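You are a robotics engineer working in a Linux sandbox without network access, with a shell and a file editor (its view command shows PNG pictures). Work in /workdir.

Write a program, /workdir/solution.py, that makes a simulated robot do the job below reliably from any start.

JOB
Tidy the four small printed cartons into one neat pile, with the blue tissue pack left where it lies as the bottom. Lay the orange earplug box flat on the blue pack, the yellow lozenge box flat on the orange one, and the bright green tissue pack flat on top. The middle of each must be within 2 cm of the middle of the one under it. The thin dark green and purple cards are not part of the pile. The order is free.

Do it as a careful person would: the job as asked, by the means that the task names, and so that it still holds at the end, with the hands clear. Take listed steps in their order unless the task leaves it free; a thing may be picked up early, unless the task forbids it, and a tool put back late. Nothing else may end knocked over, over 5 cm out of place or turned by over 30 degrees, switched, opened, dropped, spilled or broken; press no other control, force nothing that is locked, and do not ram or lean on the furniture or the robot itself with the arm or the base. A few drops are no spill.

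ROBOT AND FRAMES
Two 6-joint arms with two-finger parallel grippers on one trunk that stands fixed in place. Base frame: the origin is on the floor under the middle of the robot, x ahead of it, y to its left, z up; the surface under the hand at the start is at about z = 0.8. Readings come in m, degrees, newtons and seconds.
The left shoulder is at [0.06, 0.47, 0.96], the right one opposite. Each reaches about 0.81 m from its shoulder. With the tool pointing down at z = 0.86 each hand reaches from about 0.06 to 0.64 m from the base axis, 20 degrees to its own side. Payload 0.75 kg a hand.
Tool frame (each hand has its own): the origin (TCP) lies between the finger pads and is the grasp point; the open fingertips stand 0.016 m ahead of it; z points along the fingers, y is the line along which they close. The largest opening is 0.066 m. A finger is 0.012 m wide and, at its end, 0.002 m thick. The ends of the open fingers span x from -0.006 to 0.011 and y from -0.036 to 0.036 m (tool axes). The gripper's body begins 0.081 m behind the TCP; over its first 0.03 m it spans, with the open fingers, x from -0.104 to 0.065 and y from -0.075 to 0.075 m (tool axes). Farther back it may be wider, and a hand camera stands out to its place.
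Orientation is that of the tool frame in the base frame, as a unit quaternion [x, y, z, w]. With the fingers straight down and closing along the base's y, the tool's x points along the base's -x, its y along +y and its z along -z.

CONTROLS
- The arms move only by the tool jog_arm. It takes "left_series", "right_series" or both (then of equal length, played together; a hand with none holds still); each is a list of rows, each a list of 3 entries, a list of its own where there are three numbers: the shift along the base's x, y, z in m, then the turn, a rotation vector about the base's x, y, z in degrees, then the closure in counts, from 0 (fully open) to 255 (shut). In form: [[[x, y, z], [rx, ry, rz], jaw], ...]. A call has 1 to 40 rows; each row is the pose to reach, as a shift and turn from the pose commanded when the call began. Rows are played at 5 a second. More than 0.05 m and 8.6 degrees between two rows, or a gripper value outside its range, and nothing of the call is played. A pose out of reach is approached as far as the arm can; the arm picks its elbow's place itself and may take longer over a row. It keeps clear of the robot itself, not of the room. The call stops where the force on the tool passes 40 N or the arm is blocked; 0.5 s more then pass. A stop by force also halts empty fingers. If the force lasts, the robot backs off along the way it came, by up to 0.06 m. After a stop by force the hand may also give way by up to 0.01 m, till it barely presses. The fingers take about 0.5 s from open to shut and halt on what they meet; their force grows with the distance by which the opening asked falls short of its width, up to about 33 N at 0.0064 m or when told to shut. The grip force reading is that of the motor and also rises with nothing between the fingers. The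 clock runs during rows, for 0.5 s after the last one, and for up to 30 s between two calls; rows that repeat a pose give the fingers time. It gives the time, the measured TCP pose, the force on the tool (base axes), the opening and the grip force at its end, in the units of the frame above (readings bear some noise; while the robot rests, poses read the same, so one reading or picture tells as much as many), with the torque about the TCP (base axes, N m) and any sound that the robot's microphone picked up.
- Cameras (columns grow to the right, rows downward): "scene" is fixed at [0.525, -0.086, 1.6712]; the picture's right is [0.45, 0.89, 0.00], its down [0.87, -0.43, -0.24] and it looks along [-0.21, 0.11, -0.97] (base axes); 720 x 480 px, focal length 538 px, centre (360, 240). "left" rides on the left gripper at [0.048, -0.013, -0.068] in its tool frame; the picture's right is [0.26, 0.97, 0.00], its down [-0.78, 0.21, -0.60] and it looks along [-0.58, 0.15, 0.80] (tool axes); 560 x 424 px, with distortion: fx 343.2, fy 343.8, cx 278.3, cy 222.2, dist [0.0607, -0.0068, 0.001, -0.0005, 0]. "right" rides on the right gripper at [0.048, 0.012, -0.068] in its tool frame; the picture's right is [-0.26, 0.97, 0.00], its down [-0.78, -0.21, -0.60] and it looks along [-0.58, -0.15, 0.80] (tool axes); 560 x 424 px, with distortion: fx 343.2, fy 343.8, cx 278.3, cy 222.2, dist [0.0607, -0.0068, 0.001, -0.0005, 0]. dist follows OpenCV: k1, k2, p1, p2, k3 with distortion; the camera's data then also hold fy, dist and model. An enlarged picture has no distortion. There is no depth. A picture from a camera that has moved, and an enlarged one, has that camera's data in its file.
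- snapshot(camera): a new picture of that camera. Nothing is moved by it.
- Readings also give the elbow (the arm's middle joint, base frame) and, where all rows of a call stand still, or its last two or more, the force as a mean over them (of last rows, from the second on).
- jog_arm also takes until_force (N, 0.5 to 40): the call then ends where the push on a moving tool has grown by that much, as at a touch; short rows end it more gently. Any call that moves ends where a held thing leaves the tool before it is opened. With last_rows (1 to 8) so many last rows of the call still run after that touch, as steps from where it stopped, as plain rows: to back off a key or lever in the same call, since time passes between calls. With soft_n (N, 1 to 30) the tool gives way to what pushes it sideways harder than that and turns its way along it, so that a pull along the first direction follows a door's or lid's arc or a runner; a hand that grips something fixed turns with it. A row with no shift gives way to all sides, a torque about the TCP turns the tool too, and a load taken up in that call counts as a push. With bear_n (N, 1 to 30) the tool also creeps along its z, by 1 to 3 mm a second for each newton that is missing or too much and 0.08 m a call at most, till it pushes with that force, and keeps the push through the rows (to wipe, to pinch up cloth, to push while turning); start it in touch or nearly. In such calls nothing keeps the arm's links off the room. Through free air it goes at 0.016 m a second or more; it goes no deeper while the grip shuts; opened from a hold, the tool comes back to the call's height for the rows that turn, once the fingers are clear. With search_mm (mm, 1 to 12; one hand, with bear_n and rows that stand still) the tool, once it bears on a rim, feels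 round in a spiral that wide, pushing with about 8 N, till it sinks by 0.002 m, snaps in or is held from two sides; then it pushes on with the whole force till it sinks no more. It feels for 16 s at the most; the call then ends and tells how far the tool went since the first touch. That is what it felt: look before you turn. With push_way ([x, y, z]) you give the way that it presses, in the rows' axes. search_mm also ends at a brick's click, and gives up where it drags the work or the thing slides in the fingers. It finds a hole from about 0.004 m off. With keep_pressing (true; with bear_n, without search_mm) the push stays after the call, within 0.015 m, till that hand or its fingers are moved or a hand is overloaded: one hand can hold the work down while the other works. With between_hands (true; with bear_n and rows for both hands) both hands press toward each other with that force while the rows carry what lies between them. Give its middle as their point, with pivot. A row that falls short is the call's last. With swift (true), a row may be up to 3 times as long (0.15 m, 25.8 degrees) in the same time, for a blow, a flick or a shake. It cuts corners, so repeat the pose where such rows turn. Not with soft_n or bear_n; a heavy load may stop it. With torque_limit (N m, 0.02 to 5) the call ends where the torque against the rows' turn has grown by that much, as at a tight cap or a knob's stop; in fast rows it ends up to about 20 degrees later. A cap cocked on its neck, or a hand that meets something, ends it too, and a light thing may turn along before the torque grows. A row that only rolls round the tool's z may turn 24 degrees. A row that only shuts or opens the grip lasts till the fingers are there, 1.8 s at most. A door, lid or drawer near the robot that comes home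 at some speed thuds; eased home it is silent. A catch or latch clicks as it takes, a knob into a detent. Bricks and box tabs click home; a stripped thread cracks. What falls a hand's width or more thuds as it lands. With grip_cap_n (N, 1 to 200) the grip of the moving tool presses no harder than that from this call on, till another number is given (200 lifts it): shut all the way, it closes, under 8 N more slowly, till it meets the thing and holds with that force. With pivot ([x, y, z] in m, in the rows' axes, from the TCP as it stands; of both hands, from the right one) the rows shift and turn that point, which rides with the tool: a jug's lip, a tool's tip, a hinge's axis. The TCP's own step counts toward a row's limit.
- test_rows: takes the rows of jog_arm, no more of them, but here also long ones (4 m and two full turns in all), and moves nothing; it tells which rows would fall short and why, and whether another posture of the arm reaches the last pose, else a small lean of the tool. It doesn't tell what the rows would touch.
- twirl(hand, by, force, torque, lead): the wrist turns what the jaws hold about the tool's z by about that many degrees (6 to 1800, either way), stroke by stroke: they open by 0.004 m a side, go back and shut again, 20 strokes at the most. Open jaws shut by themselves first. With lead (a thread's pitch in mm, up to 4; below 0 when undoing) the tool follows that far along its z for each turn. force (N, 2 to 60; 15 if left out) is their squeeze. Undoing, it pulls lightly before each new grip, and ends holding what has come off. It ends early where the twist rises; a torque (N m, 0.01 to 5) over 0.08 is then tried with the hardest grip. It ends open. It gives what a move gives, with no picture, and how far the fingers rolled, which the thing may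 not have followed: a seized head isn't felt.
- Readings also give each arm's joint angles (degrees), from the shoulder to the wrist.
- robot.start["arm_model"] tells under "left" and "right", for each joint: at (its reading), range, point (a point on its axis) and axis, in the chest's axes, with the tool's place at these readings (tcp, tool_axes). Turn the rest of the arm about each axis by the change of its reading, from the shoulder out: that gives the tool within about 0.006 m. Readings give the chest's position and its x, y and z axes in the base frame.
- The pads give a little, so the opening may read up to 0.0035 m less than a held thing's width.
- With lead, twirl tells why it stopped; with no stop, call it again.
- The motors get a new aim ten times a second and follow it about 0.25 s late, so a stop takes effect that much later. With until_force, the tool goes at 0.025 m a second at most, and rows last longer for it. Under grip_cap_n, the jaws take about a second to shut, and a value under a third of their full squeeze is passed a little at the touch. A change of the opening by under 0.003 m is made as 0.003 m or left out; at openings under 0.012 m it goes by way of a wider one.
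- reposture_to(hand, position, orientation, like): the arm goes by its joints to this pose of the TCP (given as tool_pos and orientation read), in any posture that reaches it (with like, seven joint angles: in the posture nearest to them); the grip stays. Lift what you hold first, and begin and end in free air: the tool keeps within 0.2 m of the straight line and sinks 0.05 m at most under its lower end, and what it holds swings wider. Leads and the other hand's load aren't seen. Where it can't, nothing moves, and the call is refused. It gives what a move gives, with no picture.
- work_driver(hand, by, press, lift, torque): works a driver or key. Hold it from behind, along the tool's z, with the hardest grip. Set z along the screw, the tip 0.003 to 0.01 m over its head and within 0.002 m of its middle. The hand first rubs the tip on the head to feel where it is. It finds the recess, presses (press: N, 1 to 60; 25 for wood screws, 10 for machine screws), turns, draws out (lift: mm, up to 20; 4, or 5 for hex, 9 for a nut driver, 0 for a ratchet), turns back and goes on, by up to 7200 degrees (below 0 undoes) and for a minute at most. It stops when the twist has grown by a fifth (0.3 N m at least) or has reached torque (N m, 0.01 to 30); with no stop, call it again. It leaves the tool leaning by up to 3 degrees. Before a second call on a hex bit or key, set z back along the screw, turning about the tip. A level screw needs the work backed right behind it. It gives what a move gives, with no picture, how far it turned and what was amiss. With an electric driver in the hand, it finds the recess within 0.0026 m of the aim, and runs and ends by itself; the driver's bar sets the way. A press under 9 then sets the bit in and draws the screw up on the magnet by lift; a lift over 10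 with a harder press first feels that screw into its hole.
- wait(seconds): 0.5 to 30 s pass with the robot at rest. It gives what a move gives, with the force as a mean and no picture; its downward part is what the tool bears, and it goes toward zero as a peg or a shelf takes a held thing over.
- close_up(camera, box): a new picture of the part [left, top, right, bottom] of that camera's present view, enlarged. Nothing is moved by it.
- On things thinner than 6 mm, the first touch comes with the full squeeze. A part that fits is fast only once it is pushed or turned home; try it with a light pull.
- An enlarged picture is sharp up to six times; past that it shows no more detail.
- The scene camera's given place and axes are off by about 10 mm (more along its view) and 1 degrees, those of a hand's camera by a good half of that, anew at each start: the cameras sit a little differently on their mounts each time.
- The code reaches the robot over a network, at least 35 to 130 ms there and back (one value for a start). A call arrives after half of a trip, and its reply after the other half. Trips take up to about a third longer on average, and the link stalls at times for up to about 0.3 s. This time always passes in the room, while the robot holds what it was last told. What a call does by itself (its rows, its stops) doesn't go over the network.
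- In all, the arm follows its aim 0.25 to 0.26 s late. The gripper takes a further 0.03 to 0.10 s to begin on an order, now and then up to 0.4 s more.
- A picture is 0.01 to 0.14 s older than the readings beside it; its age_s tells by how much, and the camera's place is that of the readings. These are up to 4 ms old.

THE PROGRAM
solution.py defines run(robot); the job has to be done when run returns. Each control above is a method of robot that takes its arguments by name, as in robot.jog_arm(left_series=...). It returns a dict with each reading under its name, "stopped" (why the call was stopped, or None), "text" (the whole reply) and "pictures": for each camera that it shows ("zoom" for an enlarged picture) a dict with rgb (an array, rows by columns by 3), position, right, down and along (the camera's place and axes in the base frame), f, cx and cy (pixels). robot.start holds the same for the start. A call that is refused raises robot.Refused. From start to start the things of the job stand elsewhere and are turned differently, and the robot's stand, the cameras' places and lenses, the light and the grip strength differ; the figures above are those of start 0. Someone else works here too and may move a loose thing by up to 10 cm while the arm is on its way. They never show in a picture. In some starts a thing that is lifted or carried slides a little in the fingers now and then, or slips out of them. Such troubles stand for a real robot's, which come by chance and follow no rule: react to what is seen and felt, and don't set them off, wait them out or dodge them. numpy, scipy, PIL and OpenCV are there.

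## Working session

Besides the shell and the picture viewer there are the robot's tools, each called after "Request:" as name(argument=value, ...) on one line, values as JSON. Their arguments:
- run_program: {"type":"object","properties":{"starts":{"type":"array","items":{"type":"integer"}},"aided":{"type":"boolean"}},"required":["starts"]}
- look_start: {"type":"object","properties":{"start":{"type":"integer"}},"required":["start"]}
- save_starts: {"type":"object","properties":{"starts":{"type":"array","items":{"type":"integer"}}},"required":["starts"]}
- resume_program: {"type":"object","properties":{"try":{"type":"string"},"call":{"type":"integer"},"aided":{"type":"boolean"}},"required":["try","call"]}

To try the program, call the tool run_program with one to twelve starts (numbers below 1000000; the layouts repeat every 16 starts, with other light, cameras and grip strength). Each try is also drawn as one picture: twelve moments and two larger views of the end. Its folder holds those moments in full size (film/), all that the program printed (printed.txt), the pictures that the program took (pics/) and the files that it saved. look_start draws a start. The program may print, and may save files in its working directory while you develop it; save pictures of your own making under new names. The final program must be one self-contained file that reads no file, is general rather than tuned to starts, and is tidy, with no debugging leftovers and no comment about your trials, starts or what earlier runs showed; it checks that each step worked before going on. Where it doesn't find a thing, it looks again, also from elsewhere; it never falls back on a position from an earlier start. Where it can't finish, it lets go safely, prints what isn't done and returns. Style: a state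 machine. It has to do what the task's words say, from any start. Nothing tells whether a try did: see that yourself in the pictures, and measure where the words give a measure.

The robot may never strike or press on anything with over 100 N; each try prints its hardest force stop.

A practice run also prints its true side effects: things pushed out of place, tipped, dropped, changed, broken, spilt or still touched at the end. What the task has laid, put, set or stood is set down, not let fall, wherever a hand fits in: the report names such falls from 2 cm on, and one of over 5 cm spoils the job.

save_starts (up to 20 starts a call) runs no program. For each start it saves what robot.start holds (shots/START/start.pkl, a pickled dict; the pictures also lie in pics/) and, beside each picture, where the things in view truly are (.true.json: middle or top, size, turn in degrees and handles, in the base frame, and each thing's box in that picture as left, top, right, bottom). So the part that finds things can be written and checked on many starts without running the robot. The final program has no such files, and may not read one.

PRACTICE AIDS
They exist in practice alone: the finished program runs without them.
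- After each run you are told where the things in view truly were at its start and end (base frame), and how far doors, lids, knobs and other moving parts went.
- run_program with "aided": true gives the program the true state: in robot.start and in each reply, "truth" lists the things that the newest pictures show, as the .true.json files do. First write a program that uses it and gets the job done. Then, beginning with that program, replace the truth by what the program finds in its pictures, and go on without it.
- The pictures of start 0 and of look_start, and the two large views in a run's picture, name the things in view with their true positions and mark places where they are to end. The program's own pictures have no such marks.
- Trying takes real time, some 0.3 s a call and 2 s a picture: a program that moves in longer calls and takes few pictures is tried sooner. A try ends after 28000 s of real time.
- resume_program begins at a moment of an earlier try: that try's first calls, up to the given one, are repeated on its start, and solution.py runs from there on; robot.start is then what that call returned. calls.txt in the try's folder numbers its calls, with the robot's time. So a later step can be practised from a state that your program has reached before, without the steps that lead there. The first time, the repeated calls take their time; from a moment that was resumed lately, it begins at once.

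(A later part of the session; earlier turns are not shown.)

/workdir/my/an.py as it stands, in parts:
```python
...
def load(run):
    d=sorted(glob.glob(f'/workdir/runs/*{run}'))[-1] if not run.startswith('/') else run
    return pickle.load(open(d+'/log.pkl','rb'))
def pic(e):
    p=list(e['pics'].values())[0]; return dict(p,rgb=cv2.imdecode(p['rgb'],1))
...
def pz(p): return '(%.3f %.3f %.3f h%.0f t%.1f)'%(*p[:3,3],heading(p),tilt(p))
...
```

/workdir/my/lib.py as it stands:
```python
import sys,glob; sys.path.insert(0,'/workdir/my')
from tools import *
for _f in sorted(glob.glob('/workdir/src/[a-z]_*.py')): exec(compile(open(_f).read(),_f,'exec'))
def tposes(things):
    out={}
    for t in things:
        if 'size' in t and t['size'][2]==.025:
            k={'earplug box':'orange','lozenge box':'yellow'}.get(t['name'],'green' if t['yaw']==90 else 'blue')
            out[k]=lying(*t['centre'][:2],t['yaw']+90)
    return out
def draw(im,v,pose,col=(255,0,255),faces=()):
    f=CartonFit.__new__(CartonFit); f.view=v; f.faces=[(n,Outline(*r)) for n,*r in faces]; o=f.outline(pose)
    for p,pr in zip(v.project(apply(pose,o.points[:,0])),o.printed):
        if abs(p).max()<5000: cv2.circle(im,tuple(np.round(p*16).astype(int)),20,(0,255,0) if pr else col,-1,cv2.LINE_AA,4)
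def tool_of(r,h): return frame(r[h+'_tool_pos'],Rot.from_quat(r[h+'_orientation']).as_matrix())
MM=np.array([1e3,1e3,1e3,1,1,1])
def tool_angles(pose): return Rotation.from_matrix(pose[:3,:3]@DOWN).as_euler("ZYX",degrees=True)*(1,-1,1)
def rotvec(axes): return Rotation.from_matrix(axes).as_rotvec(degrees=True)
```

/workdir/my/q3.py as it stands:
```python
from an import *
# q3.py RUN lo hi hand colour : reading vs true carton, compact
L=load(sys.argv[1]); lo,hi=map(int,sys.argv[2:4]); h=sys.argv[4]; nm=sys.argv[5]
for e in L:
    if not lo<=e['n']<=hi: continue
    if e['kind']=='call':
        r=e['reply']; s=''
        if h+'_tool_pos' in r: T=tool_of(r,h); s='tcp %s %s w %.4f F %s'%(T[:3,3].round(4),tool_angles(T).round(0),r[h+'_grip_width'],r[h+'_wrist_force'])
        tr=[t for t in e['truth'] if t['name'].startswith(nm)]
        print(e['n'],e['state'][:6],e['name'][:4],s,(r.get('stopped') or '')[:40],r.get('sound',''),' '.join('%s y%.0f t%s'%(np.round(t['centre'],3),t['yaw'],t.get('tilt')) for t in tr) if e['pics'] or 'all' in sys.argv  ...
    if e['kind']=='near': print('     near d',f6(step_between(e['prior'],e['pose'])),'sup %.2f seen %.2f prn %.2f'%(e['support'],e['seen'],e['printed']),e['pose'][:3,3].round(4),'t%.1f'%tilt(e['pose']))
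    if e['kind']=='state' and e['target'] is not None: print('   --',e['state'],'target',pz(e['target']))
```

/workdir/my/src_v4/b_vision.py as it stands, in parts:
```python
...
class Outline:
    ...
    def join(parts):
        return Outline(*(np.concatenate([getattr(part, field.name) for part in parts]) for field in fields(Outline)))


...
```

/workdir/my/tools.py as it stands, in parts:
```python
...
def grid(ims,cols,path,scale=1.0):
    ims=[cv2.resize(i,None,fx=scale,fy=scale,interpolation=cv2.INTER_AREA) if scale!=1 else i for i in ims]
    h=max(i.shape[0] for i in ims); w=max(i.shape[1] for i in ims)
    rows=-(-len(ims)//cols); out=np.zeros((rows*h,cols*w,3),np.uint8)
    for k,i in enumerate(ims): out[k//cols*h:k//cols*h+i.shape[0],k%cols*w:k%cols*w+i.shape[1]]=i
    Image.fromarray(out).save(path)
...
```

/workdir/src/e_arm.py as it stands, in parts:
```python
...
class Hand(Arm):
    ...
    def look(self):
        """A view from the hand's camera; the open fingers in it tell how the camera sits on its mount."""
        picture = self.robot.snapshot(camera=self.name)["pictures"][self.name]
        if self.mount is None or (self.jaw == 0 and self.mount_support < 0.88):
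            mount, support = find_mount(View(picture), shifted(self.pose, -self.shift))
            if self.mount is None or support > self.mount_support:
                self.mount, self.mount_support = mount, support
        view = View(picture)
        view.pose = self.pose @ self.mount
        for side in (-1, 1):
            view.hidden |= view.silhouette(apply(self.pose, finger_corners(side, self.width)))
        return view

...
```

Request:
run_program(starts=[208,210,211,214,215,218,219,221], aided=true)

```text
start 208: the simulator could not run this start; take another

start 210: the program ran to its end; ended at 579 s after 332 calls; force stops 0; side effects: none; picture: runs/022_start210/film.png
truly, at the start (base frame, m): earplug box middle [0.346, -0.192, 0.812], turned 90.0 degrees; tissue pack middle [0.48, -0.014, 0.812], turned -1.0 degrees; lozenge box middle [0.34, 0.169, 0.812], turned 90.0 degrees; tissue pack middle [0.371, -0.109, 0.812], turned 90.0 degrees; arcade game left button middle [0.335, -0.369, 0.882], slid to -0.0 (shut 0.0, open 0.003); calculator minus key middle [0.323, 0.279, 0.824], slid to -0.0 (shut 0.0, open 0.002); calculator times key middle [0.355, 0.279, 0.824], slid to -0.0 (shut 0.0, open 0.002); calculator plus key middle [0.291, 0.279, 0.824], slid to -0.0 (shut 0.0, open 0.002); calculator divide key middle [0.387, 0.279, 0.824], slid to -0.0 (shut 0.0, open 0.002); arcade game right button middle [0.335, -0.414, 0.882], slid to -0.0 (shut 0.0, open 0.003); calculator three key middle [0.323, 0.313, 0.824], slid to -0.0 (shut 0.0, open 0.002); calculator six key middle [0.355, 0.313, 0.824], slid to -0.0 (shut 0.0, open 0.002); arcade game middle [0.425, -0.469, 1.013], turned -90.0 degrees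; calculator equals key middle [0.291, 0.313, 0.824], slid to -0.0 (shut 0.0, open 0.002); calculator nine key middle [0.387, 0.313, 0.824], slid to -0.0 (shut 0.0, open 0.002); calculator middle [0.37, 0.33, 0.811], turned -90.0 degrees
truly, at the end (base frame, m): earplug box middle [0.403, -0.006, 0.826], turned -177.0 degrees; tissue pack middle [0.48, -0.014, 0.812], turned -2.0 degrees; lozenge box middle [0.34, 0.169, 0.812], turned 90.0 degrees; tissue pack middle [0.371, -0.109, 0.812], turned 90.0 degrees; calculator divide key middle [0.387, 0.279, 0.824], slid to -0.0 (shut 0.0, open 0.002); calculator times key middle [0.355, 0.279, 0.824], slid to -0.0 (shut 0.0, open 0.002); calculator minus key middle [0.323, 0.279, 0.824], slid to -0.0 (shut 0.0, open 0.002); calculator plus key middle [0.291, 0.279, 0.824], slid to -0.0 (shut 0.0, open 0.002); calculator nine key middle [0.387, 0.313, 0.824], slid to -0.0 (shut 0.0, open 0.002); calculator equals key middle [0.291, 0.313, 0.824], slid to -0.0 (shut 0.0, open 0.002); calculator six key middle [0.355, 0.313, 0.824], slid to -0.0 (shut 0.0, open 0.002); calculator three key middle [0.323, 0.313, 0.824], slid to -0.0 (shut 0.0, open 0.002); calculator zero key middle [0.291, 0.347, 0.824], slid to -0.0 (shut 0.0, open 0.002); calculator middle [0.37, 0.33, 0.811], turned -90.0 degrees; calculator clear key middle [0.291, 0.381, 0.824], slid to -0.0 (shut 0.0, open 0.002); calculator eight key middle [0.387, 0.347, 0.824], slid to -0.0 (shut 0.0, open 0.002)
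truly, parts that move: arcade game left button slides from 0 (shut) to 3 (open) mm: -0 at the start, -0 to -0 on the way, -0 at the end; calculator minus key slides from 0 (shut) to 2 (open) mm: -0 at the start, -0 to -0 on the way, -0 at the end; calculator times key slides from 0 (shut) to 2 (open) mm: -0 at the start, -0 to -0 on the way, -0 at the end; calculator plus key slides from 0 (shut) to 2 (open) mm: -0 at the start, -0 to -0 on the way, -0 at the end; calculator divide key slides from 0 (shut) to 2 (open) mm: -0 at the start, -0 to -0 on the way, -0 at the end; arcade game right button slides from 0 (shut) to 3 (open) mm: -0 at the start, -0 to -0 on the way, -0 at the end; calculator three key slides from 0 (shut) to 2 (open) mm: -0 at the start, -0 to -0 on the way, -0 at the end; calculator six key slides from 0 (shut) to 2 (open) mm: -0 at the start, -0 to -0 on the way, -0 at the end
sabotage orange [ 0.    -0.034]
SET_DOWN: the orange carton isn't between the fingers
APPROACH: the fingers don't get down beside the orange carton
APPROACH: the fingers don't get down beside the orange carton
APPROACH: the fingers don't get down beside the orange carton
APPROACH: the fingers don't get down beside the orange carton
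APPROACH: the fingers don't get down beside the orange carton
APPROACH: the fingers don't get down beside the orange carton
APPROACH: the fingers don't get down beside the orange carton
APPROACH: the fingers don't get down beside the orange carton
APPROACH: the fingers don't get down beside the orange carton
APPROACH: the fingers don't get down beside the orange carton
APPROACH: the fingers don't get down beside the orange carton
APPROACH: the fingers don't get down beside the orange carton
APPROACH: the fingers don't get down beside the orange carton
Not done: the orange carton isn't on the pile, the yellow carton isn't on the pile, the green carton isn't on the pile.

start 211: the program ran to its end; ended at 225 s after 163 calls; force stops 0; side effects: none; picture: runs/022_start211/film.png
truly, at the start (base frame, m): earplug box middle [0.471, -0.255, 0.812], turned 90.0 degrees; tissue pack middle [0.416, -0.005, 0.812], turned -165.0 degrees; lozenge box middle [0.316, 0.143, 0.812], turned 90.0 degrees; tissue pack middle [0.301, -0.09, 0.812], turned 90.0 degrees; calculator times key middle [0.355, 0.229, 0.824], slid to -0.0 (shut 0.0, open 0.002); calculator minus key middle [0.323, 0.229, 0.824], slid to -0.0 (shut 0.0, open 0.002); calculator divide key middle [0.387, 0.229, 0.824], slid to -0.0 (shut 0.0, open 0.002); calculator plus key middle [0.291, 0.229, 0.824], slid to -0.0 (shut 0.0, open 0.002); arcade game left button middle [0.335, -0.419, 0.882], slid to -0.0 (shut 0.0, open 0.003); calculator six key middle [0.355, 0.263, 0.824], slid to -0.0 (shut 0.0, open 0.002); calculator three key middle [0.323, 0.263, 0.824], slid to -0.0 (shut 0.0, open 0.002); calculator nine key middle [0.387, 0.263, 0.824], slid to -0.0 (shut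 0.0, open 0.002); calculator equals key middle [0.291, 0.263, 0.824], slid to -0.0 (shut 0.0, open 0.002); calculator middle [0.37, 0.28, 0.811], turned -90.0 degrees; arcade game right button middle [0.335, -0.464, 0.882], slid to -0.0 (shut 0.0, open 0.003); calculator five key middle [0.355, 0.297, 0.824], slid to -0.0 (shut 0.0, open 0.002)
truly, at the end (base frame, m): earplug box middle [0.416, -0.004, 0.837], turned -164.0 degrees; tissue pack middle [0.417, -0.004, 0.812], turned -165.0 degrees; lozenge box middle [0.366, -0.026, 0.826], turned -157.0 degrees; tissue pack middle [0.301, -0.09, 0.812], turned 90.0 degrees; calculator equals key middle [0.291, 0.263, 0.824], slid to -0.0 (shut 0.0, open 0.002); calculator zero key middle [0.291, 0.297, 0.824], slid to -0.0 (shut 0.0, open 0.002); calculator plus key middle [0.291, 0.229, 0.824], slid to -0.0 (shut 0.0, open 0.002); calculator clear key middle [0.291, 0.331, 0.824], slid to -0.0 (shut 0.0, open 0.002); calculator three key middle [0.323, 0.263, 0.824], slid to -0.0 (shut 0.0, open 0.002); calculator two key middle [0.323, 0.297, 0.824], slid to -0.0 (shut 0.0, open 0.002); calculator minus key middle [0.323, 0.229, 0.824], slid to -0.0 (shut 0.0, open 0.002); calculator one key middle [0.323, 0.331, 0.824], slid to -0.0 (shut 0.0, open 0.002); calculator six key middle [0.355, 0.263, 0.824], slid to -0.0 (shut 0.0, open 0.002); calculator five key middle [0.355, 0.297, 0.824], slid to -0.0 (shut 0.0, open 0.002); calculator times key middle [0.355, 0.229, 0.824], slid to -0.0 (shut 0.0, open 0.002); calculator four key middle [0.355, 0.331, 0.824], slid to -0.0 (shut 0.0, open 0.002)
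truly, parts that move: calculator times key slides from 0 (shut) to 2 (open) mm: -0 at the start, -0 to -0 on the way, -0 at the end; calculator minus key slides from 0 (shut) to 2 (open) mm: -0 at the start, -0 to -0 on the way, -0 at the end; calculator divide key slides from 0 (shut) to 2 (open) mm: -0 at the start, -0 to -0 on the way, -0 at the end; calculator plus key slides from 0 (shut) to 2 (open) mm: -0 at the start, -0 to -0 on the way, -0 at the end; arcade game left button slides from 0 (shut) to 3 (open) mm: -0 at the start, -0 to -0 on the way, -0 at the end; calculator six key slides from 0 (shut) to 2 (open) mm: -0 at the start, -0 to -0 on the way, -0 at the end; calculator three key slides from 0 (shut) to 2 (open) mm: -0 at the start, -0 to -0 on the way, -0 at the end; calculator nine key slides from 0 (shut) to 2 (open) mm: -0 at the start, -0 to -0 on the way, -0 at the end
sabotage orange [ 0.059 -0.   ]
SET_DOWN: the orange carton isn't between the fingers
APPROACH: the orange carton isn't seen where it lay
sabotage yellow [-0.    -0.035]
SET_DOWN: the yellow carton isn't between the fingers
There is no good way to go on.
Not done: the yellow carton isn't on the pile, the green carton isn't on the pile.

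start 214: the program ran to its end; ended at 428 s after 323 calls; force stops 0; side effects: none; picture: runs/022_start214/film.png
truly, at the start (base frame, m): earplug box middle [0.398, -0.145, 0.812], turned 90.0 degrees; tissue pack middle [0.39, 0.0, 0.812], turned 29.0 degrees; lozenge box middle [0.464, 0.121, 0.812], turned 90.0 degrees; tissue pack middle [0.265, -0.103, 0.812], turned 90.0 degrees; arcade game left button middle [0.335, -0.37, 0.882], slid to -0.0 (shut 0.0, open 0.003); calculator minus key middle [0.323, 0.279, 0.824], slid to -0.0 (shut 0.0, open 0.002); calculator times key middle [0.355, 0.279, 0.824], slid to -0.0 (shut 0.0, open 0.002); calculator plus key middle [0.291, 0.279, 0.824], slid to -0.0 (shut 0.0, open 0.002); calculator divide key middle [0.387, 0.279, 0.824], slid to -0.0 (shut 0.0, open 0.002); calculator three key middle [0.323, 0.313, 0.824], slid to -0.0 (shut 0.0, open 0.002); calculator six key middle [0.355, 0.313, 0.824], slid to -0.0 (shut 0.0, open 0.002); calculator equals key middle [0.291, 0.313, 0.824], slid to -0.0 (shut 0.0, open 0.002); calculator nine key middle [0.387, 0.313, 0.824], slid to -0.0 (shut 0.0, open 0.002); calculator middle [0.37, 0.33, 0.811], turned -90.0 degrees; calculator two key middle [0.323, 0.347, 0.824], slid to -0.0 (shut 0.0, open 0.002); calculator five key middle [0.355, 0.347, 0.824], slid to -0.0 (shut 0.0, open 0.002)
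truly, at the end (base frame, m): earplug box middle [0.392, -0.005, 0.837], turned 30.0 degrees; tissue pack middle [0.391, 0.0, 0.812], turned 29.0 degrees; lozenge box middle [0.392, -0.006, 0.862], turned -150.0 degrees; tissue pack middle [0.393, -0.005, 0.887], turned -150.0 degrees; calculator plus key middle [0.291, 0.279, 0.824], slid to -0.0 (shut 0.0, open 0.002); calculator equals key middle [0.291, 0.313, 0.824], slid to -0.0 (shut 0.0, open 0.002); calculator zero key middle [0.291, 0.347, 0.824], slid to -0.0 (shut 0.0, open 0.002); calculator clear key middle [0.291, 0.381, 0.824], slid to -0.0 (shut 0.0, open 0.002); calculator minus key middle [0.323, 0.279, 0.824], slid to -0.0 (shut 0.0, open 0.002); calculator three key middle [0.323, 0.313, 0.824], slid to -0.0 (shut 0.0, open 0.002); calculator two key middle [0.323, 0.347, 0.824], slid to -0.0 (shut 0.0, open 0.002); arcade game left button middle [0.335, -0.37, 0.882], slid to -0.0 (shut 0.0, open 0.003); calculator one key middle [0.323, 0.381, 0.824], slid to -0.0 (shut 0.0, open 0.002); calculator times key middle [0.355, 0.279, 0.824], slid to -0.0 (shut 0.0, open 0.002); arcade game right button middle [0.335, -0.415, 0.882], slid to -0.0 (shut 0.0, open 0.003); calculator six key middle [0.355, 0.313, 0.824], slid to -0.0 (shut 0.0, open 0.002)
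truly, parts that move: arcade game left button slides from 0 (shut) to 3 (open) mm: -0 at the start, -0 to -0 on the way, -0 at the end; calculator minus key slides from 0 (shut) to 2 (open) mm: -0 at the start, -0 to -0 on the way, -0 at the end; calculator times key slides from 0 (shut) to 2 (open) mm: -0 at the start, -0 to -0 on the way, -0 at the end; calculator plus key slides from 0 (shut) to 2 (open) mm: -0 at the start, -0 to -0 on the way, -0 at the end; calculator divide key slides from 0 (shut) to 2 (open) mm: -0 at the start, -0 to -0 on the way, -0 at the end; calculator three key slides from 0 (shut) to 2 (open) mm: -0 at the start, -0 to -0 on the way, -0 at the end; calculator six key slides from 0 (shut) to 2 (open) mm: -0 at the start, -0 to -0 on the way, -0 at the end; calculator equals key slides from 0 (shut) to 2 (open) mm: -0 at the start, -0 to -0 on the way, -0 at the end
sabotage orange [ 0.    -0.037]
SET_DOWN: the orange carton isn't between the fingers
sabotage yellow [0.    0.034]
SET_DOWN: the yellow carton isn't between the fingers
sabotage green [0.    0.039]
SET_DOWN: the green carton isn't between the fingers
The pile is complete; its cartons lie 3, 3, 2 mm off each other's middles.

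start 215: the program ran to its end; ended at 410 s after 313 calls; force stops 0; side effects: none; picture: runs/022_start215/film.png
truly, at the start (base frame, m): earplug box middle [0.452, -0.181, 0.812], turned 90.0 degrees; tissue pack middle [0.431, 0.043, 0.812], turned 92.0 degrees; lozenge box middle [0.58, 0.094, 0.812], turned 90.0 degrees; tissue pack middle [0.413, -0.061, 0.812], turned 90.0 degrees; arcade game left button middle [0.335, -0.37, 0.882], slid to -0.0 (shut 0.0, open 0.003); calculator plus key middle [0.291, 0.279, 0.824], slid to -0.0 (shut 0.0, open 0.002); calculator minus key middle [0.323, 0.279, 0.824], slid to -0.0 (shut 0.0, open 0.002); arcade game right button middle [0.335, -0.415, 0.882], slid to -0.0 (shut 0.0, open 0.003); calculator times key middle [0.355, 0.279, 0.824], slid to -0.0 (shut 0.0, open 0.002); calculator equals key middle [0.291, 0.313, 0.824], slid to -0.0 (shut 0.0, open 0.002); calculator divide key middle [0.387, 0.279, 0.824], slid to -0.0 (shut 0.0, open 0.002); calculator three key middle [0.323, 0.313, 0.824], slid to -0.0 (shut 0.0, open 0.002); calculator six key middle [0.355, 0.313, 0.824], slid to -0.0 (shut 0.0, open 0.002); calculator zero key middle [0.291, 0.347, 0.824], slid to -0.0 (shut 0.0, open 0.002); calculator nine key middle [0.387, 0.313, 0.824], slid to -0.0 (shut 0.0, open 0.002); calculator two key middle [0.323, 0.347, 0.824], slid to -0.0 (shut 0.0, open 0.002)
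truly, at the end (base frame, m): earplug box middle [0.435, 0.042, 0.837], turned 91.0 degrees; tissue pack middle [0.432, 0.043, 0.812], turned 91.0 degrees; lozenge box middle [0.433, 0.039, 0.862], turned -91.0 degrees; tissue pack middle [0.435, 0.038, 0.887], turned 91.0 degrees; calculator plus key middle [0.291, 0.279, 0.824], slid to -0.0 (shut 0.0, open 0.002); calculator equals key middle [0.291, 0.313, 0.824], slid to -0.0 (shut 0.0, open 0.002); calculator zero key middle [0.291, 0.347, 0.824], slid to -0.0 (shut 0.0, open 0.002); calculator clear key middle [0.291, 0.381, 0.824], slid to -0.0 (shut 0.0, open 0.002); calculator minus key middle [0.323, 0.279, 0.824], slid to -0.0 (shut 0.0, open 0.002); calculator three key middle [0.323, 0.313, 0.824], slid to -0.0 (shut 0.0, open 0.002); calculator two key middle [0.323, 0.347, 0.824], slid to -0.0 (shut 0.0, open 0.002); arcade game left button middle [0.335, -0.37, 0.882], slid to -0.0 (shut 0.0, open 0.003); calculator one key middle [0.323, 0.381, 0.824], slid to -0.0 (shut 0.0, open 0.002); arcade game right button middle [0.335, -0.415, 0.882], slid to -0.0 (shut 0.0, open 0.003); calculator times key middle [0.355, 0.279, 0.824], slid to -0.0 (shut 0.0, open 0.002); calculator six key middle [0.355, 0.313, 0.824], slid to -0.0 (shut 0.0, open 0.002)
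truly, parts that move: arcade game left button slides from 0 (shut) to 3 (open) mm: -0 at the start, -0 to -0 on the way, -0 at the end; calculator plus key slides from 0 (shut) to 2 (open) mm: -0 at the start, -0 to -0 on the way, -0 at the end; calculator minus key slides from 0 (shut) to 2 (open) mm: -0 at the start, -0 to -0 on the way, -0 at the end; arcade game right button slides from 0 (shut) to 3 (open) mm: -0 at the start, -0 to -0 on the way, -0 at the end; calculator times key slides from 0 (shut) to 2 (open) mm: -0 at the start, -0 to -0 on the way, -0 at the end; calculator equals key slides from 0 (shut) to 2 (open) mm: -0 at the start, -0 to -0 on the way, -0 at the end; calculator divide key slides from 0 (shut) to 2 (open) mm: -0 at the start, -0 to -0 on the way, -0 at the end; calculator three key slides from 0 (shut) to 2 (open) mm: -0 at the start, -0 to -0 on the way, -0 at the end
sabotage orange [0.044 0.027]
SET_DOWN: the orange carton isn't between the fingers
sabotage yellow [0.    0.041]
SET_DOWN: the yellow carton isn't between the fingers
sabotage green [ 0.056 -0.   ]
SET_DOWN: the green carton isn't between the fingers
The pile is complete; its cartons lie 2, 4, 4 mm off each other's middles.

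start 218: the program ran to its end; ended at 246 s after 135 calls; force stops 0; side effects: none; picture: runs/022_start218/film.png
truly, at the start (base frame, m): earplug box middle [0.415, -0.107, 0.812], turned 90.0 degrees; tissue pack middle [0.479, 0.009, 0.812], turned -163.0 degrees; lozenge box middle [0.27, 0.112, 0.812], turned 90.0 degrees; tissue pack middle [0.363, -0.175, 0.812], turned 90.0 degrees; calculator minus key middle [0.323, 0.279, 0.824], slid to -0.0 (shut 0.0, open 0.002); calculator times key middle [0.355, 0.279, 0.824], slid to -0.0 (shut 0.0, open 0.002); calculator plus key middle [0.291, 0.279, 0.824], slid to -0.0 (shut 0.0, open 0.002); calculator divide key middle [0.387, 0.279, 0.824], slid to -0.0 (shut 0.0, open 0.002); calculator three key middle [0.323, 0.313, 0.824], slid to -0.0 (shut 0.0, open 0.002); calculator six key middle [0.355, 0.313, 0.824], slid to -0.0 (shut 0.0, open 0.002); calculator equals key middle [0.291, 0.313, 0.824], slid to -0.0 (shut 0.0, open 0.002); calculator nine key middle [0.387, 0.313, 0.824], slid to -0.0 (shut 0.0, open 0.002); calculator middle [0.37, 0.33, 0.811], turned -90.0 degrees; arcade game left button middle [0.335, -0.37, 0.882], slid to -0.0 (shut 0.0, open 0.003); calculator five key middle [0.355, 0.347, 0.824], slid to -0.0 (shut 0.0, open 0.002); calculator zero key middle [0.291, 0.347, 0.824], slid to -0.0 (shut 0.0, open 0.002)
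truly, at the end (base frame, m): earplug box middle [0.466, -0.024, 0.837], turned -161.0 degrees; tissue pack middle [0.48, 0.004, 0.812], turned -168.0 degrees; lozenge box middle [0.27, 0.112, 0.812], turned 90.0 degrees; tissue pack middle [0.364, -0.18, 0.812], turned 87.0 degrees; calculator plus key middle [0.291, 0.279, 0.824], slid to -0.0 (shut 0.0, open 0.002); calculator equals key middle [0.291, 0.313, 0.824], slid to -0.0 (shut 0.0, open 0.002); calculator zero key middle [0.291, 0.347, 0.824], slid to -0.0 (shut 0.0, open 0.002); calculator clear key middle [0.291, 0.381, 0.824], slid to -0.0 (shut 0.0, open 0.002); calculator minus key middle [0.323, 0.279, 0.824], slid to -0.0 (shut 0.0, open 0.002); calculator three key middle [0.323, 0.313, 0.824], slid to -0.0 (shut 0.0, open 0.002); calculator two key middle [0.323, 0.347, 0.824], slid to -0.0 (shut 0.0, open 0.002); calculator one key middle [0.323, 0.381, 0.824], slid to -0.0 (shut 0.0, open 0.002); arcade game left button middle [0.335, -0.37, 0.882], slid to -0.0 (shut 0.0, open 0.003); calculator times key middle [0.355, 0.279, 0.824], slid to -0.0 (shut 0.0, open 0.002); calculator six key middle [0.355, 0.313, 0.824], slid to -0.0 (shut 0.0, open 0.002); calculator five key middle [0.355, 0.347, 0.824], slid to -0.0 (shut 0.0, open 0.002)
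truly, parts that move: calculator minus key slides from 0 (shut) to 2 (open) mm: -0 at the start, -0 to -0 on the way, -0 at the end; calculator times key slides from 0 (shut) to 2 (open) mm: -0 at the start, -0 to -0 on the way, -0 at the end; calculator plus key slides from 0 (shut) to 2 (open) mm: -0 at the start, -0 to -0 on the way, -0 at the end; calculator divide key slides from 0 (shut) to 2 (open) mm: -0 at the start, -0 to -0 on the way, -0 at the end; calculator three key slides from 0 (shut) to 2 (open) mm: -0 at the start, -0 to -0 on the way, -0 at the end; calculator six key slides from 0 (shut) to 2 (open) mm: -0 at the start, -0 to -0 on the way, -0 at the end; calculator equals key slides from 0 (shut) to 2 (open) mm: -0 at the start, -0 to -0 on the way, -0 at the end; calculator nine key slides from 0 (shut) to 2 (open) mm: -0 at the start, -0 to -0 on the way, -0 at the end
sabotage orange [ 0.032 -0.023]
SET_DOWN: the orange carton isn't between the fingers
SEARCH: not in sight: blue
Not done: the orange carton isn't on the pile, the yellow carton isn't on the pile, the green carton isn't on the pile.

start 219: the program ran to its end; ended at 516 s after 367 calls; force stops 0; side effects: tissue pack was dropped, not set down; picture: runs/022_start219/film.png
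truly, at the start (base frame, m): earplug box middle [0.43, 0.017, 0.812], turned 90.0 degrees; tissue pack middle [0.428, 0.099, 0.812], turned 103.0 degrees; lozenge box middle [0.254, 0.249, 0.812], turned 90.0 degrees; tissue pack middle [0.265, 0.077, 0.812], turned 90.0 degrees; calculator times key middle [0.355, 0.329, 0.824], slid to -0.0 (shut 0.0, open 0.002); calculator divide key middle [0.387, 0.329, 0.824], slid to -0.0 (shut 0.0, open 0.002); calculator minus key middle [0.323, 0.329, 0.824], slid to -0.0 (shut 0.0, open 0.002); calculator plus key middle [0.291, 0.329, 0.824], slid to -0.0 (shut 0.0, open 0.002); calculator six key middle [0.355, 0.363, 0.824], slid to -0.0 (shut 0.0, open 0.002); calculator nine key middle [0.387, 0.363, 0.824], slid to -0.0 (shut 0.0, open 0.002); calculator three key middle [0.323, 0.363, 0.824], slid to -0.0 (shut 0.0, open 0.002); calculator equals key middle [0.291, 0.363, 0.824], slid to -0.0 (shut 0.0, open 0.002); calculator five key middle [0.355, 0.397, 0.824], slid to -0.0 (shut 0.0, open 0.002); calculator middle [0.37, 0.38, 0.811], turned -90.0 degrees; calculator eight key middle [0.387, 0.397, 0.824], slid to -0.0 (shut 0.0, open 0.002); calculator two key middle [0.323, 0.397, 0.824], slid to -0.0 (shut 0.0, open 0.002)
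truly, at the end (base frame, m): earplug box middle [0.419, 0.109, 0.837], turned 109.0 degrees; tissue pack middle [0.425, 0.104, 0.812], turned 105.0 degrees; lozenge box middle [0.42, 0.094, 0.876], turned -90.0 degrees; tissue pack middle [0.452, 0.042, 0.826], turned -63.0 degrees; calculator plus key middle [0.291, 0.329, 0.824], slid to -0.0 (shut 0.0, open 0.002); calculator equals key middle [0.291, 0.363, 0.824], slid to -0.0 (shut 0.0, open 0.002); arcade game left button middle [0.335, -0.32, 0.882], slid to -0.0 (shut 0.0, open 0.003); arcade game right button middle [0.335, -0.365, 0.882], slid to -0.0 (shut 0.0, open 0.003); calculator zero key middle [0.291, 0.397, 0.824], slid to -0.0 (shut 0.0, open 0.002); calculator minus key middle [0.323, 0.329, 0.824], slid to -0.0 (shut 0.0, open 0.002); calculator three key middle [0.323, 0.363, 0.824], slid to -0.0 (shut 0.0, open 0.002); calculator clear key middle [0.291, 0.431, 0.824], slid to -0.0 (shut 0.0, open 0.002); calculator two key middle [0.323, 0.397, 0.824], slid to -0.0 (shut 0.0, open 0.002); arcade game start button middle [0.335, -0.44, 0.882], slid to -0.0 (shut 0.0, open 0.003); arcade game switch middle [0.27, -0.52, 0.837], turned to -0.0 degrees (shut 0.0, open 50.0); calculator times key middle [0.355, 0.329, 0.824], slid to -0.0 (shut 0.0, open 0.002)
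truly, parts that move: calculator times key slides from 0 (shut) to 2 (open) mm: -0 at the start, -0 to -0 on the way, -0 at the end; calculator divide key slides from 0 (shut) to 2 (open) mm: -0 at the start, -0 to -0 on the way, -0 at the end; calculator minus key slides from 0 (shut) to 2 (open) mm: -0 at the start, -0 to -0 on the way, -0 at the end; calculator plus key slides from 0 (shut) to 2 (open) mm: -0 at the start, -0 to -0 on the way, -0 at the end; calculator six key slides from 0 (shut) to 2 (open) mm: -0 at the start, -0 to -0 on the way, -0 at the end; calculator nine key slides from 0 (shut) to 2 (open) mm: -0 at the start, -0 to -0 on the way, -0 at the end; calculator three key slides from 0 (shut) to 2 (open) mm: -0 at the start, -0 to -0 on the way, -0 at the end; calculator equals key slides from 0 (shut) to 2 (open) mm: -0 at the start, -0 to -0 on the way, -0 at the end
sabotage orange [0.036 0.029]
SET_DOWN: the orange carton isn't between the fingers
APPROACH: the orange carton isn't seen where it lay
sabotage yellow [-0.    -0.041]
SET_DOWN: the yellow carton isn't between the fingers
sabotage green [-0.    -0.039]
SET_DOWN: the green carton isn't between the fingers
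APPROACH: the green carton isn't seen where it lay
APPROACH: the green carton isn't seen where it lay
APPROACH: the green carton isn't seen where it lay
APPROACH: the green carton isn't seen where it lay
There is no good way to go on.
Not done: the orange carton isn't on the pile, the yellow carton isn't on the pile, the green carton isn't on the pile.

start 221: the program ran to its end; ended at 449 s after 317 calls; force stops 0; side effects: tissue pack was dropped, not set down; picture: runs/022_start221/film.png
truly, at the start (base frame, m): earplug box middle [0.497, -0.192, 0.812], turned 90.0 degrees; tissue pack middle [0.493, -0.014, 0.812], turned 176.0 degrees; lozenge box middle [0.397, 0.061, 0.812], turned 90.0 degrees; tissue pack middle [0.361, -0.05, 0.812], turned 90.0 degrees; calculator divide key middle [0.387, 0.229, 0.824], slid to -0.0 (shut 0.0, open 0.002); calculator times key middle [0.355, 0.229, 0.824], slid to -0.0 (shut 0.0, open 0.002); calculator minus key middle [0.323, 0.229, 0.824], slid to -0.0 (shut 0.0, open 0.002); calculator nine key middle [0.387, 0.263, 0.824], slid to -0.0 (shut 0.0, open 0.002); calculator six key middle [0.355, 0.263, 0.824], slid to -0.0 (shut 0.0, open 0.002); calculator plus key middle [0.291, 0.229, 0.824], slid to -0.0 (shut 0.0, open 0.002); calculator three key middle [0.323, 0.263, 0.824], slid to -0.0 (shut 0.0, open 0.002); calculator middle [0.37, 0.28, 0.811], turned -90.0 degrees; calculator eight key middle [0.387, 0.297, 0.824], slid to -0.0 (shut 0.0, open 0.002); calculator equals key middle [0.291, 0.263, 0.824], slid to -0.0 (shut 0.0, open 0.002); calculator five key middle [0.355, 0.297, 0.824], slid to -0.0 (shut 0.0, open 0.002); calculator two key middle [0.323, 0.297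, 0.824], slid to -0.0 (shut 0.0, open 0.002)
truly, at the end (base frame, m): earplug box middle [0.493, -0.014, 0.837], turned 178.0 degrees; tissue pack middle [0.494, -0.014, 0.812], turned 177.0 degrees; lozenge box middle [0.493, -0.014, 0.862], turned -2.0 degrees; tissue pack middle [0.556, -0.036, 0.826], turned 171.0 degrees; calculator equals key middle [0.291, 0.263, 0.824], slid to -0.0 (shut 0.0, open 0.002); calculator plus key middle [0.291, 0.229, 0.824], slid to -0.0 (shut 0.0, open 0.002); calculator zero key middle [0.291, 0.297, 0.824], slid to -0.0 (shut 0.0, open 0.002); calculator clear key middle [0.291, 0.331, 0.824], slid to -0.0 (shut 0.0, open 0.002); calculator three key middle [0.323, 0.263, 0.824], slid to -0.0 (shut 0.0, open 0.002); calculator minus key middle [0.323, 0.229, 0.824], slid to -0.0 (shut 0.0, open 0.002); calculator two key middle [0.323, 0.297, 0.824], slid to -0.0 (shut 0.0, open 0.002); calculator one key middle [0.323, 0.331, 0.824], slid to -0.0 (shut 0.0, open 0.002); calculator six key middle [0.355, 0.263, 0.824], slid to -0.0 (shut 0.0, open 0.002); calculator times key middle [0.355, 0.229, 0.824], slid to -0.0 (shut 0.0, open 0.002); calculator five key middle [0.355, 0.297, 0.824], slid to -0.0 (shut 0.0, open 0.002); arcade game left button middle [0.335, -0.42, 0.882], slid to -0.0 (shut 0.0, open 0.003)
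truly, parts that move: calculator divide key slides from 0 (shut) to 2 (open) mm: -0 at the start, -0 to -0 on the way, -0 at the end; calculator times key slides from 0 (shut) to 2 (open) mm: -0 at the start, -0 to -0 on the way, -0 at the end; calculator minus key slides from 0 (shut) to 2 (open) mm: -0 at the start, -0 to -0 on the way, -0 at the end; calculator nine key slides from 0 (shut) to 2 (open) mm: -0 at the start, -0 to -0 on the way, -0 at the end; calculator six key slides from 0 (shut) to 2 (open) mm: -0 at the start, -0 to -0 on the way, -0 at the end; calculator plus key slides from 0 (shut) to 2 (open) mm: -0 at the start, -0 to -0 on the way, -0 at the end; calculator three key slides from 0 (shut) to 2 (open) mm: -0 at the start, -0 to -0 on the way, -0 at the end; calculator eight key slides from 0 (shut) to 2 (open) mm: -0 at the start, -0 to -0 on the way, -0 at the end
sabotage orange [-0.041  0.035]
SET_DOWN: the orange carton isn't between the fingers
APPROACH: the fingers don't get down beside the orange carton
sabotage yellow [ 0.041 -0.027]
SET_DOWN: the yellow carton isn't between the fingers
CARRY: the right arm was stopped: stopped in row 8 (right hand): the held thing left the tool; the commanded pose is now the measured one
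sabotage green [-0.033 -0.03 ]
SET_DOWN: the green carton isn't between the fingers
There is no good way to go on.
Not done: the green carton isn't on the pile.
```

```bash
cd /workdir/my && cat > q5.py <<'EOF'
from an import *
# q5.py RUN lo hi : surveys against truth, and plans
L=load(sys.argv[1]); lo,hi=map(int,sys.argv[2:4]); tr=None
for e in L:
    if e['kind']=='call' and e['state']=='survey' and e['name']=='snapshot': tr=e
    if not lo<=e['n']<=hi: continue
    if e['kind']=='survey':
        print(tr['n'],'S',' '.join(n[0]+pz(p) for n,p in e['cartons'].items()))
        print('    T',' '.join('%s(%.3f %.3f %.3f h%.0f t%.0f)'%(t['name'][0],*t['centre'],t['yaw']-90,t.get('tilt',0)) for t in tr['truth']))
    if e['kind']=='state' and e['state']=='plan' and e['move']:
        m=e['move']; print('    P',m['name'],m['onto'],m['hand'],'push' if m['shove'] is not None else 'lift',tool_angles(m['source']@m['picking']@m['hold']).round(0),'c%.1f'%m['cost'])
EOF
python q5.py 022_start210 50 130; python q5.py 022_start211 140 200;python q5.py 022_start218 50 200; python q5.py 022_start221 290 400
python - <<'EOF'
from an import *
ims=[]
for run in ('022_start210','022_start211','022_start218','022_start219','022_start221'):
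    L=load(run); s=[e for e in L if e['kind']=='call' and e['state']=='survey' and e['name']=='snapshot'][-1]
    z=[e for e in L if e['kind']=='call' and e['n']==s['n']+1][0]
    ims.append(gam(pic(z)['rgb'],.8).copy()); cv2.putText(ims[-1],run+' %d'%z['n'],(5,30),0,1,(255,255,255),2)
grid(ims,3,'a.png',.6)
EOF
```

```text
69 S o(0.429 -0.019 0.826 h88 t90.0) b(0.490 -0.021 0.813 h88 t0.0) y(0.348 0.163 0.813 h-0 t0.0) g(0.379 -0.117 0.813 h-0 t0.1)
    T e(0.421 -0.012 0.826 h-92 t90) t(0.480 -0.014 0.812 h-92 t0) l(0.340 0.169 0.812 h0 t0) t(0.371 -0.109 0.812 h0 t0)
    P orange None right push [178. -10.   0.] c2.5
90 S o(0.428 -0.018 0.826 h88 t90.0) b(0.490 -0.021 0.813 h88 t0.0) y(0.348 0.163 0.813 h-0 t0.0) g(0.379 -0.116 0.813 h-0 t0.2)
    T e(0.420 -0.011 0.826 h88 t90) t(0.480 -0.014 0.812 h-92 t0) l(0.340 0.169 0.812 h0 t0) t(0.371 -0.109 0.812 h0 t0)
    P orange None right push [178. -10.   0.] c3.0
113 S o(0.426 -0.019 0.826 h88 t90.0) b(0.489 -0.021 0.813 h88 t0.0) y(0.348 0.163 0.813 h-0 t0.0) g(0.379 -0.116 0.813 h-0 t0.2)
    T e(0.417 -0.012 0.826 h-91 t90) t(0.480 -0.014 0.812 h-92 t0) l(0.340 0.169 0.812 h0 t0) t(0.371 -0.109 0.812 h0 t0)
    P orange None left push [178. -10.   0.] c3.0
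159 S y(0.393 -0.025 0.826 h113 t89.9) o(0.445 -0.002 0.838 h106 t0.0) b(0.445 -0.003 0.813 h105 t0.0) g(0.328 -0.090 0.813 h0 t0.0)
    T e(0.416 -0.004 0.837 h-254 t0) t(0.417 -0.004 0.812 h-255 t0) l(0.366 -0.026 0.826 h-247 t90) t(0.301 -0.090 0.812 h0 t0)
    P yellow None left lift [-42.  -5. -82.] c65.1
69 S o(0.484 -0.037 0.813 h108 t0.0) y(0.276 0.106 0.813 h-0 t0.0) g(0.370 -0.189 0.813 h-3 t0.0)
    T e(0.466 -0.024 0.837 h-251 t0) t(0.480 0.004 0.812 h-258 t0) l(0.270 0.112 0.812 h0 t0) t(0.364 -0.180 0.812 h-3 t0)
104 S o(0.483 -0.037 0.813 h109 t0.1) y(0.276 0.106 0.813 h-0 t0.0) g(0.370 -0.189 0.813 h-3 t0.0)
    T e(0.466 -0.024 0.837 h-251 t0) t(0.480 0.004 0.812 h-258 t0) l(0.270 0.112 0.812 h0 t0) t(0.364 -0.180 0.812 h-3 t0)
313 S g(0.556 -0.028 0.826 h93 t90.0) y(0.493 -0.007 0.863 h88 t0.0) o(0.493 -0.007 0.838 h87 t0.0) b(0.494 -0.006 0.813 h87 t0.0)
    T e(0.493 -0.014 0.837 h88 t0) t(0.494 -0.014 0.812 h87 t0) l(0.493 -0.014 0.862 h-92 t0) t(0.556 -0.036 0.826 h81 t90)
    P green None right lift [39.  4. 78.] c2228.6
```

View /workdir/my/a.png

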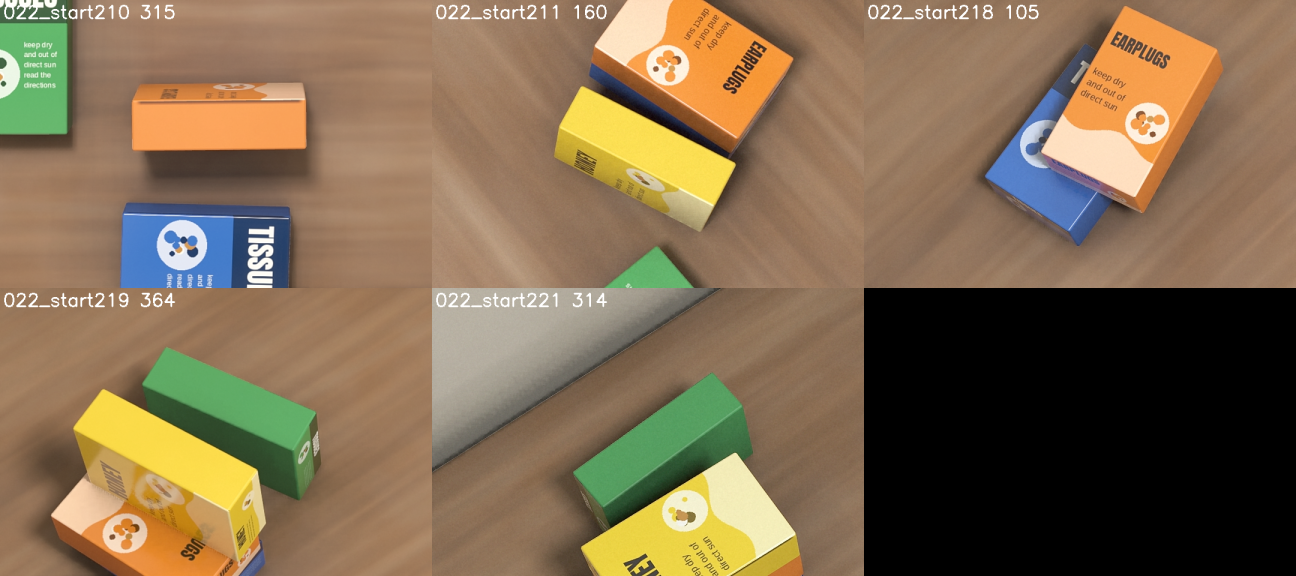

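```bash
cd /workdir/my && python q5.py 022_start219 60 400 | cut -c1-170; python q3.py 022_start210 70 81 right ear all | cut -c1-170
```

```text
66 S o(0.465 0.141 0.825 h12 t34.2) b(0.446 0.088 0.813 h12 t0.0) y(0.272 0.242 0.813 h-1 t0.0) g(0.281 0.069 0.813 h-1 t0.0)
    T e(0.446 0.151 0.825 h13 t35) t(0.428 0.099 0.812 h13 t0) l(0.254 0.249 0.812 h0 t0) t(0.265 0.077 0.812 h0 t0)
    P orange None left lift [ 10.  -3. -29.] c1.0
112 S o(0.398 0.190 0.813 h-8 t0.0) b(0.446 0.086 0.813 h11 t0.0) y(0.272 0.242 0.813 h-1 t0.0) g(0.281 0.069 0.813 h-1 t0.0)
    T e(0.379 0.199 0.812 h-7 t0) t(0.428 0.097 0.812 h12 t0) l(0.254 0.249 0.812 h0 t0) t(0.265 0.077 0.812 h0 t0)
    P orange blue left lift [-8. -5. -0.] c0.2
130 S o(0.321 0.161 0.813 h171 t0.0) b(0.446 0.086 0.813 h11 t0.0) y(0.272 0.242 0.813 h179 t0.0) g(0.281 0.069 0.813 h-1 t0.0)
    T e(0.303 0.169 0.812 h-8 t0) t(0.428 0.097 0.812 h12 t0) l(0.254 0.249 0.812 h0 t0) t(0.265 0.077 0.812 h0 t0)
    P orange blue left lift [-9. 30.  0.] c0.4
172 S o(0.446 0.088 0.838 h11 t0.0) b(0.446 0.086 0.813 h11 t0.0) y(0.272 0.242 0.813 h179 t0.0) g(0.281 0.069 0.813 h-1 t0.0)
    T e(0.428 0.099 0.837 h12 t0) t(0.430 0.096 0.812 h12 t0) l(0.254 0.249 0.812 h0 t0) t(0.265 0.077 0.812 h0 t0)
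    P yellow orange left lift [179.  10.   0.] c0.0
214 S y(0.468 -0.007 0.813 h8 t0.0) o(0.446 0.088 0.838 h11 t0.0) b(0.446 0.086 0.813 h11 t0.0) g(0.281 0.069 0.813 h-1 t0.0)
    T e(0.428 0.099 0.837 h12 t0) t(0.430 0.096 0.812 h12 t0) l(0.451 0.005 0.812 h9 t180) t(0.265 0.077 0.812 h0 t0)
    P yellow orange left lift [ 8. 30. -0.] c0.3
260 S y(0.445 0.090 0.863 h12 t0.0) o(0.446 0.088 0.838 h11 t0.0) b(0.446 0.086 0.813 h11 t0.0) g(0.281 0.069 0.813 h-1 t0.0)
    T e(0.430 0.098 0.837 h12 t0) t(0.430 0.096 0.812 h12 t0) l(0.427 0.101 0.862 h13 t180) t(0.265 0.077 0.812 h0 t0)
    P green yellow left lift [-1. 10. -0.] c0.0
295 S g(0.470 0.030 0.826 h26 t90.0) y(0.445 0.090 0.863 h12 t0.0) o(0.446 0.088 0.838 h11 t0.0) b(0.446 0.086 0.813 h11 t0.0)
    T e(0.430 0.098 0.837 h12 t0) t(0.430 0.096 0.812 h12 t0) l(0.427 0.101 0.862 h13 t180) t(0.452 0.042 0.826 h-153 t90)
    P green None left push [-64.   5.   0.] c49.2
308 S g(0.470 0.030 0.826 h26 t90.0) y(0.445 0.090 0.863 h12 t0.0) o(0.446 0.088 0.838 h11 t0.0) b(0.446 0.086 0.813 h11 t0.0)
    T e(0.430 0.098 0.837 h12 t0) t(0.430 0.096 0.812 h12 t0) l(0.427 0.101 0.862 h13 t180) t(0.452 0.042 0.826 h-153 t90)
    P green None left push [-64.   5.   0.] c49.8
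326 S g(0.470 0.030 0.826 h25 t89.9) y(0.438 0.094 0.863 h14 t0.0) o(0.446 0.088 0.838 h11 t0.0) b(0.446 0.086 0.813 h11 t0.0)
    T e(0.424 0.102 0.837 h14 t0) t(0.426 0.101 0.812 h14 t0) l(0.421 0.104 0.862 h15 t180) t(0.452 0.042 0.826 h-153 t90)
    P green None left push [-65.   5.   0.] c45.3
343 S g(0.470 0.030 0.826 h25 t89.9) y(0.437 0.093 0.863 h14 t0.0) o(0.446 0.088 0.838 h11 t0.0) b(0.446 0.086 0.813 h11 t0.0)
    T e(0.424 0.102 0.837 h13 t0) t(0.426 0.101 0.812 h14 t0) l(0.419 0.104 0.862 h15 t180) t(0.452 0.042 0.826 h-153 t90)
    P green None left push [-65.   5.  -0.] c46.2
363 S g(0.470 0.030 0.826 h25 t90.0) y(0.437 0.083 0.876 h22 t90.0) o(0.437 0.098 0.838 h18 t0.0) b(0.446 0.086 0.813 h11 t0.0)
    T e(0.419 0.109 0.837 h19 t0) t(0.425 0.104 0.812 h15 t0) l(0.420 0.094 0.876 h-180 t90) t(0.452 0.042 0.826 h-153 t90)
    P yellow None left lift [-138.    9.   92.] c63.1
70 survey clos    [ 0.421 -0.012  0.826] y-2 t90
71 survey clos    [ 0.421 -0.012  0.826] y-2 t90
72 survey clos    [ 0.421 -0.012  0.826] y-2 t90
73 survey clos    [ 0.421 -0.012  0.826] y-2 t90
   -- survey target (0.487 -0.023 0.831 h88 t2.2)
   -- plan target (0.333 -0.015 0.812 h88 t0.0)
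74 approa jog_ tcp [ 0.1979 -0.084   0.9148] [135.  -8.   6.] w 0.0660 F [-4.5, -14.9, -1.6]   [ 0.421 -0.012  0.826] y-2 t90
75 approa jog_ tcp [ 0.4232 -0.0051  0.9137] [178. -10.   0.] w 0.0660 F [-11.8, -15.4, -1.8]   [ 0.421 -0.012  0.826] y-2 t90
76 approa snap    [ 0.421 -0.012  0.826] y-2 t90
     near d [2.7 -0.3 -4.6 -0.2 -2.5 -0.6] sup 0.78 seen 1.00 prn 0.25 [ 0.432  -0.0189  0.8214] t87.5
77 approa jog_ tcp [ 0.4221 -0.0049  0.888 ] [178. -13.   0.] w 0.0660 F [19.4, 27.2, 0.8]   [ 0.421 -0.012  0.826] y-2 t90
78 approa jog_ tcp [ 0.4235 -0.0036  0.899 ] [177. -13.  -0.] w 0.0660 F [1.7, 1.2, -2.9]   [ 0.421 -0.012  0.826] y-2 t90
79 approa jog_ tcp [ 0.4229 -0.0062  0.8879] [177. -12.   0.] w 0.0660 F [2.3, 4.5, 5.4]   [ 0.421 -0.012  0.826] y-2 t90
80 approa jog_ tcp [ 0.4236 -0.0046  0.8933] [177. -13.   0.] w 0.0660 F [-7.0, -9.9, -2.4]   [ 0.421 -0.012  0.826] y-2 t90
81 approa snap    [ 0.421 -0.012  0.826] y-2 t90
     near d [-0.5 1.2 0.5 0.2 0.2 0.6] sup 0.80 seen 0.93 prn 0.14 [ 0.4315 -0.0177  0.8219] t87.7
     near d [-0.5 1.2 0.5 0.2 0.2 0.6] sup 0.80 seen 0.93 prn 0.14 [ 0.4315 -0.0177  0.8219] t87.7
     near d [-0.2 0.3 0.5 0.2 0.2 0.6] sup 0.80 seen 0.93 prn 0.14 [ 0.4315 -0.0177  0.8219] t87.7
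```

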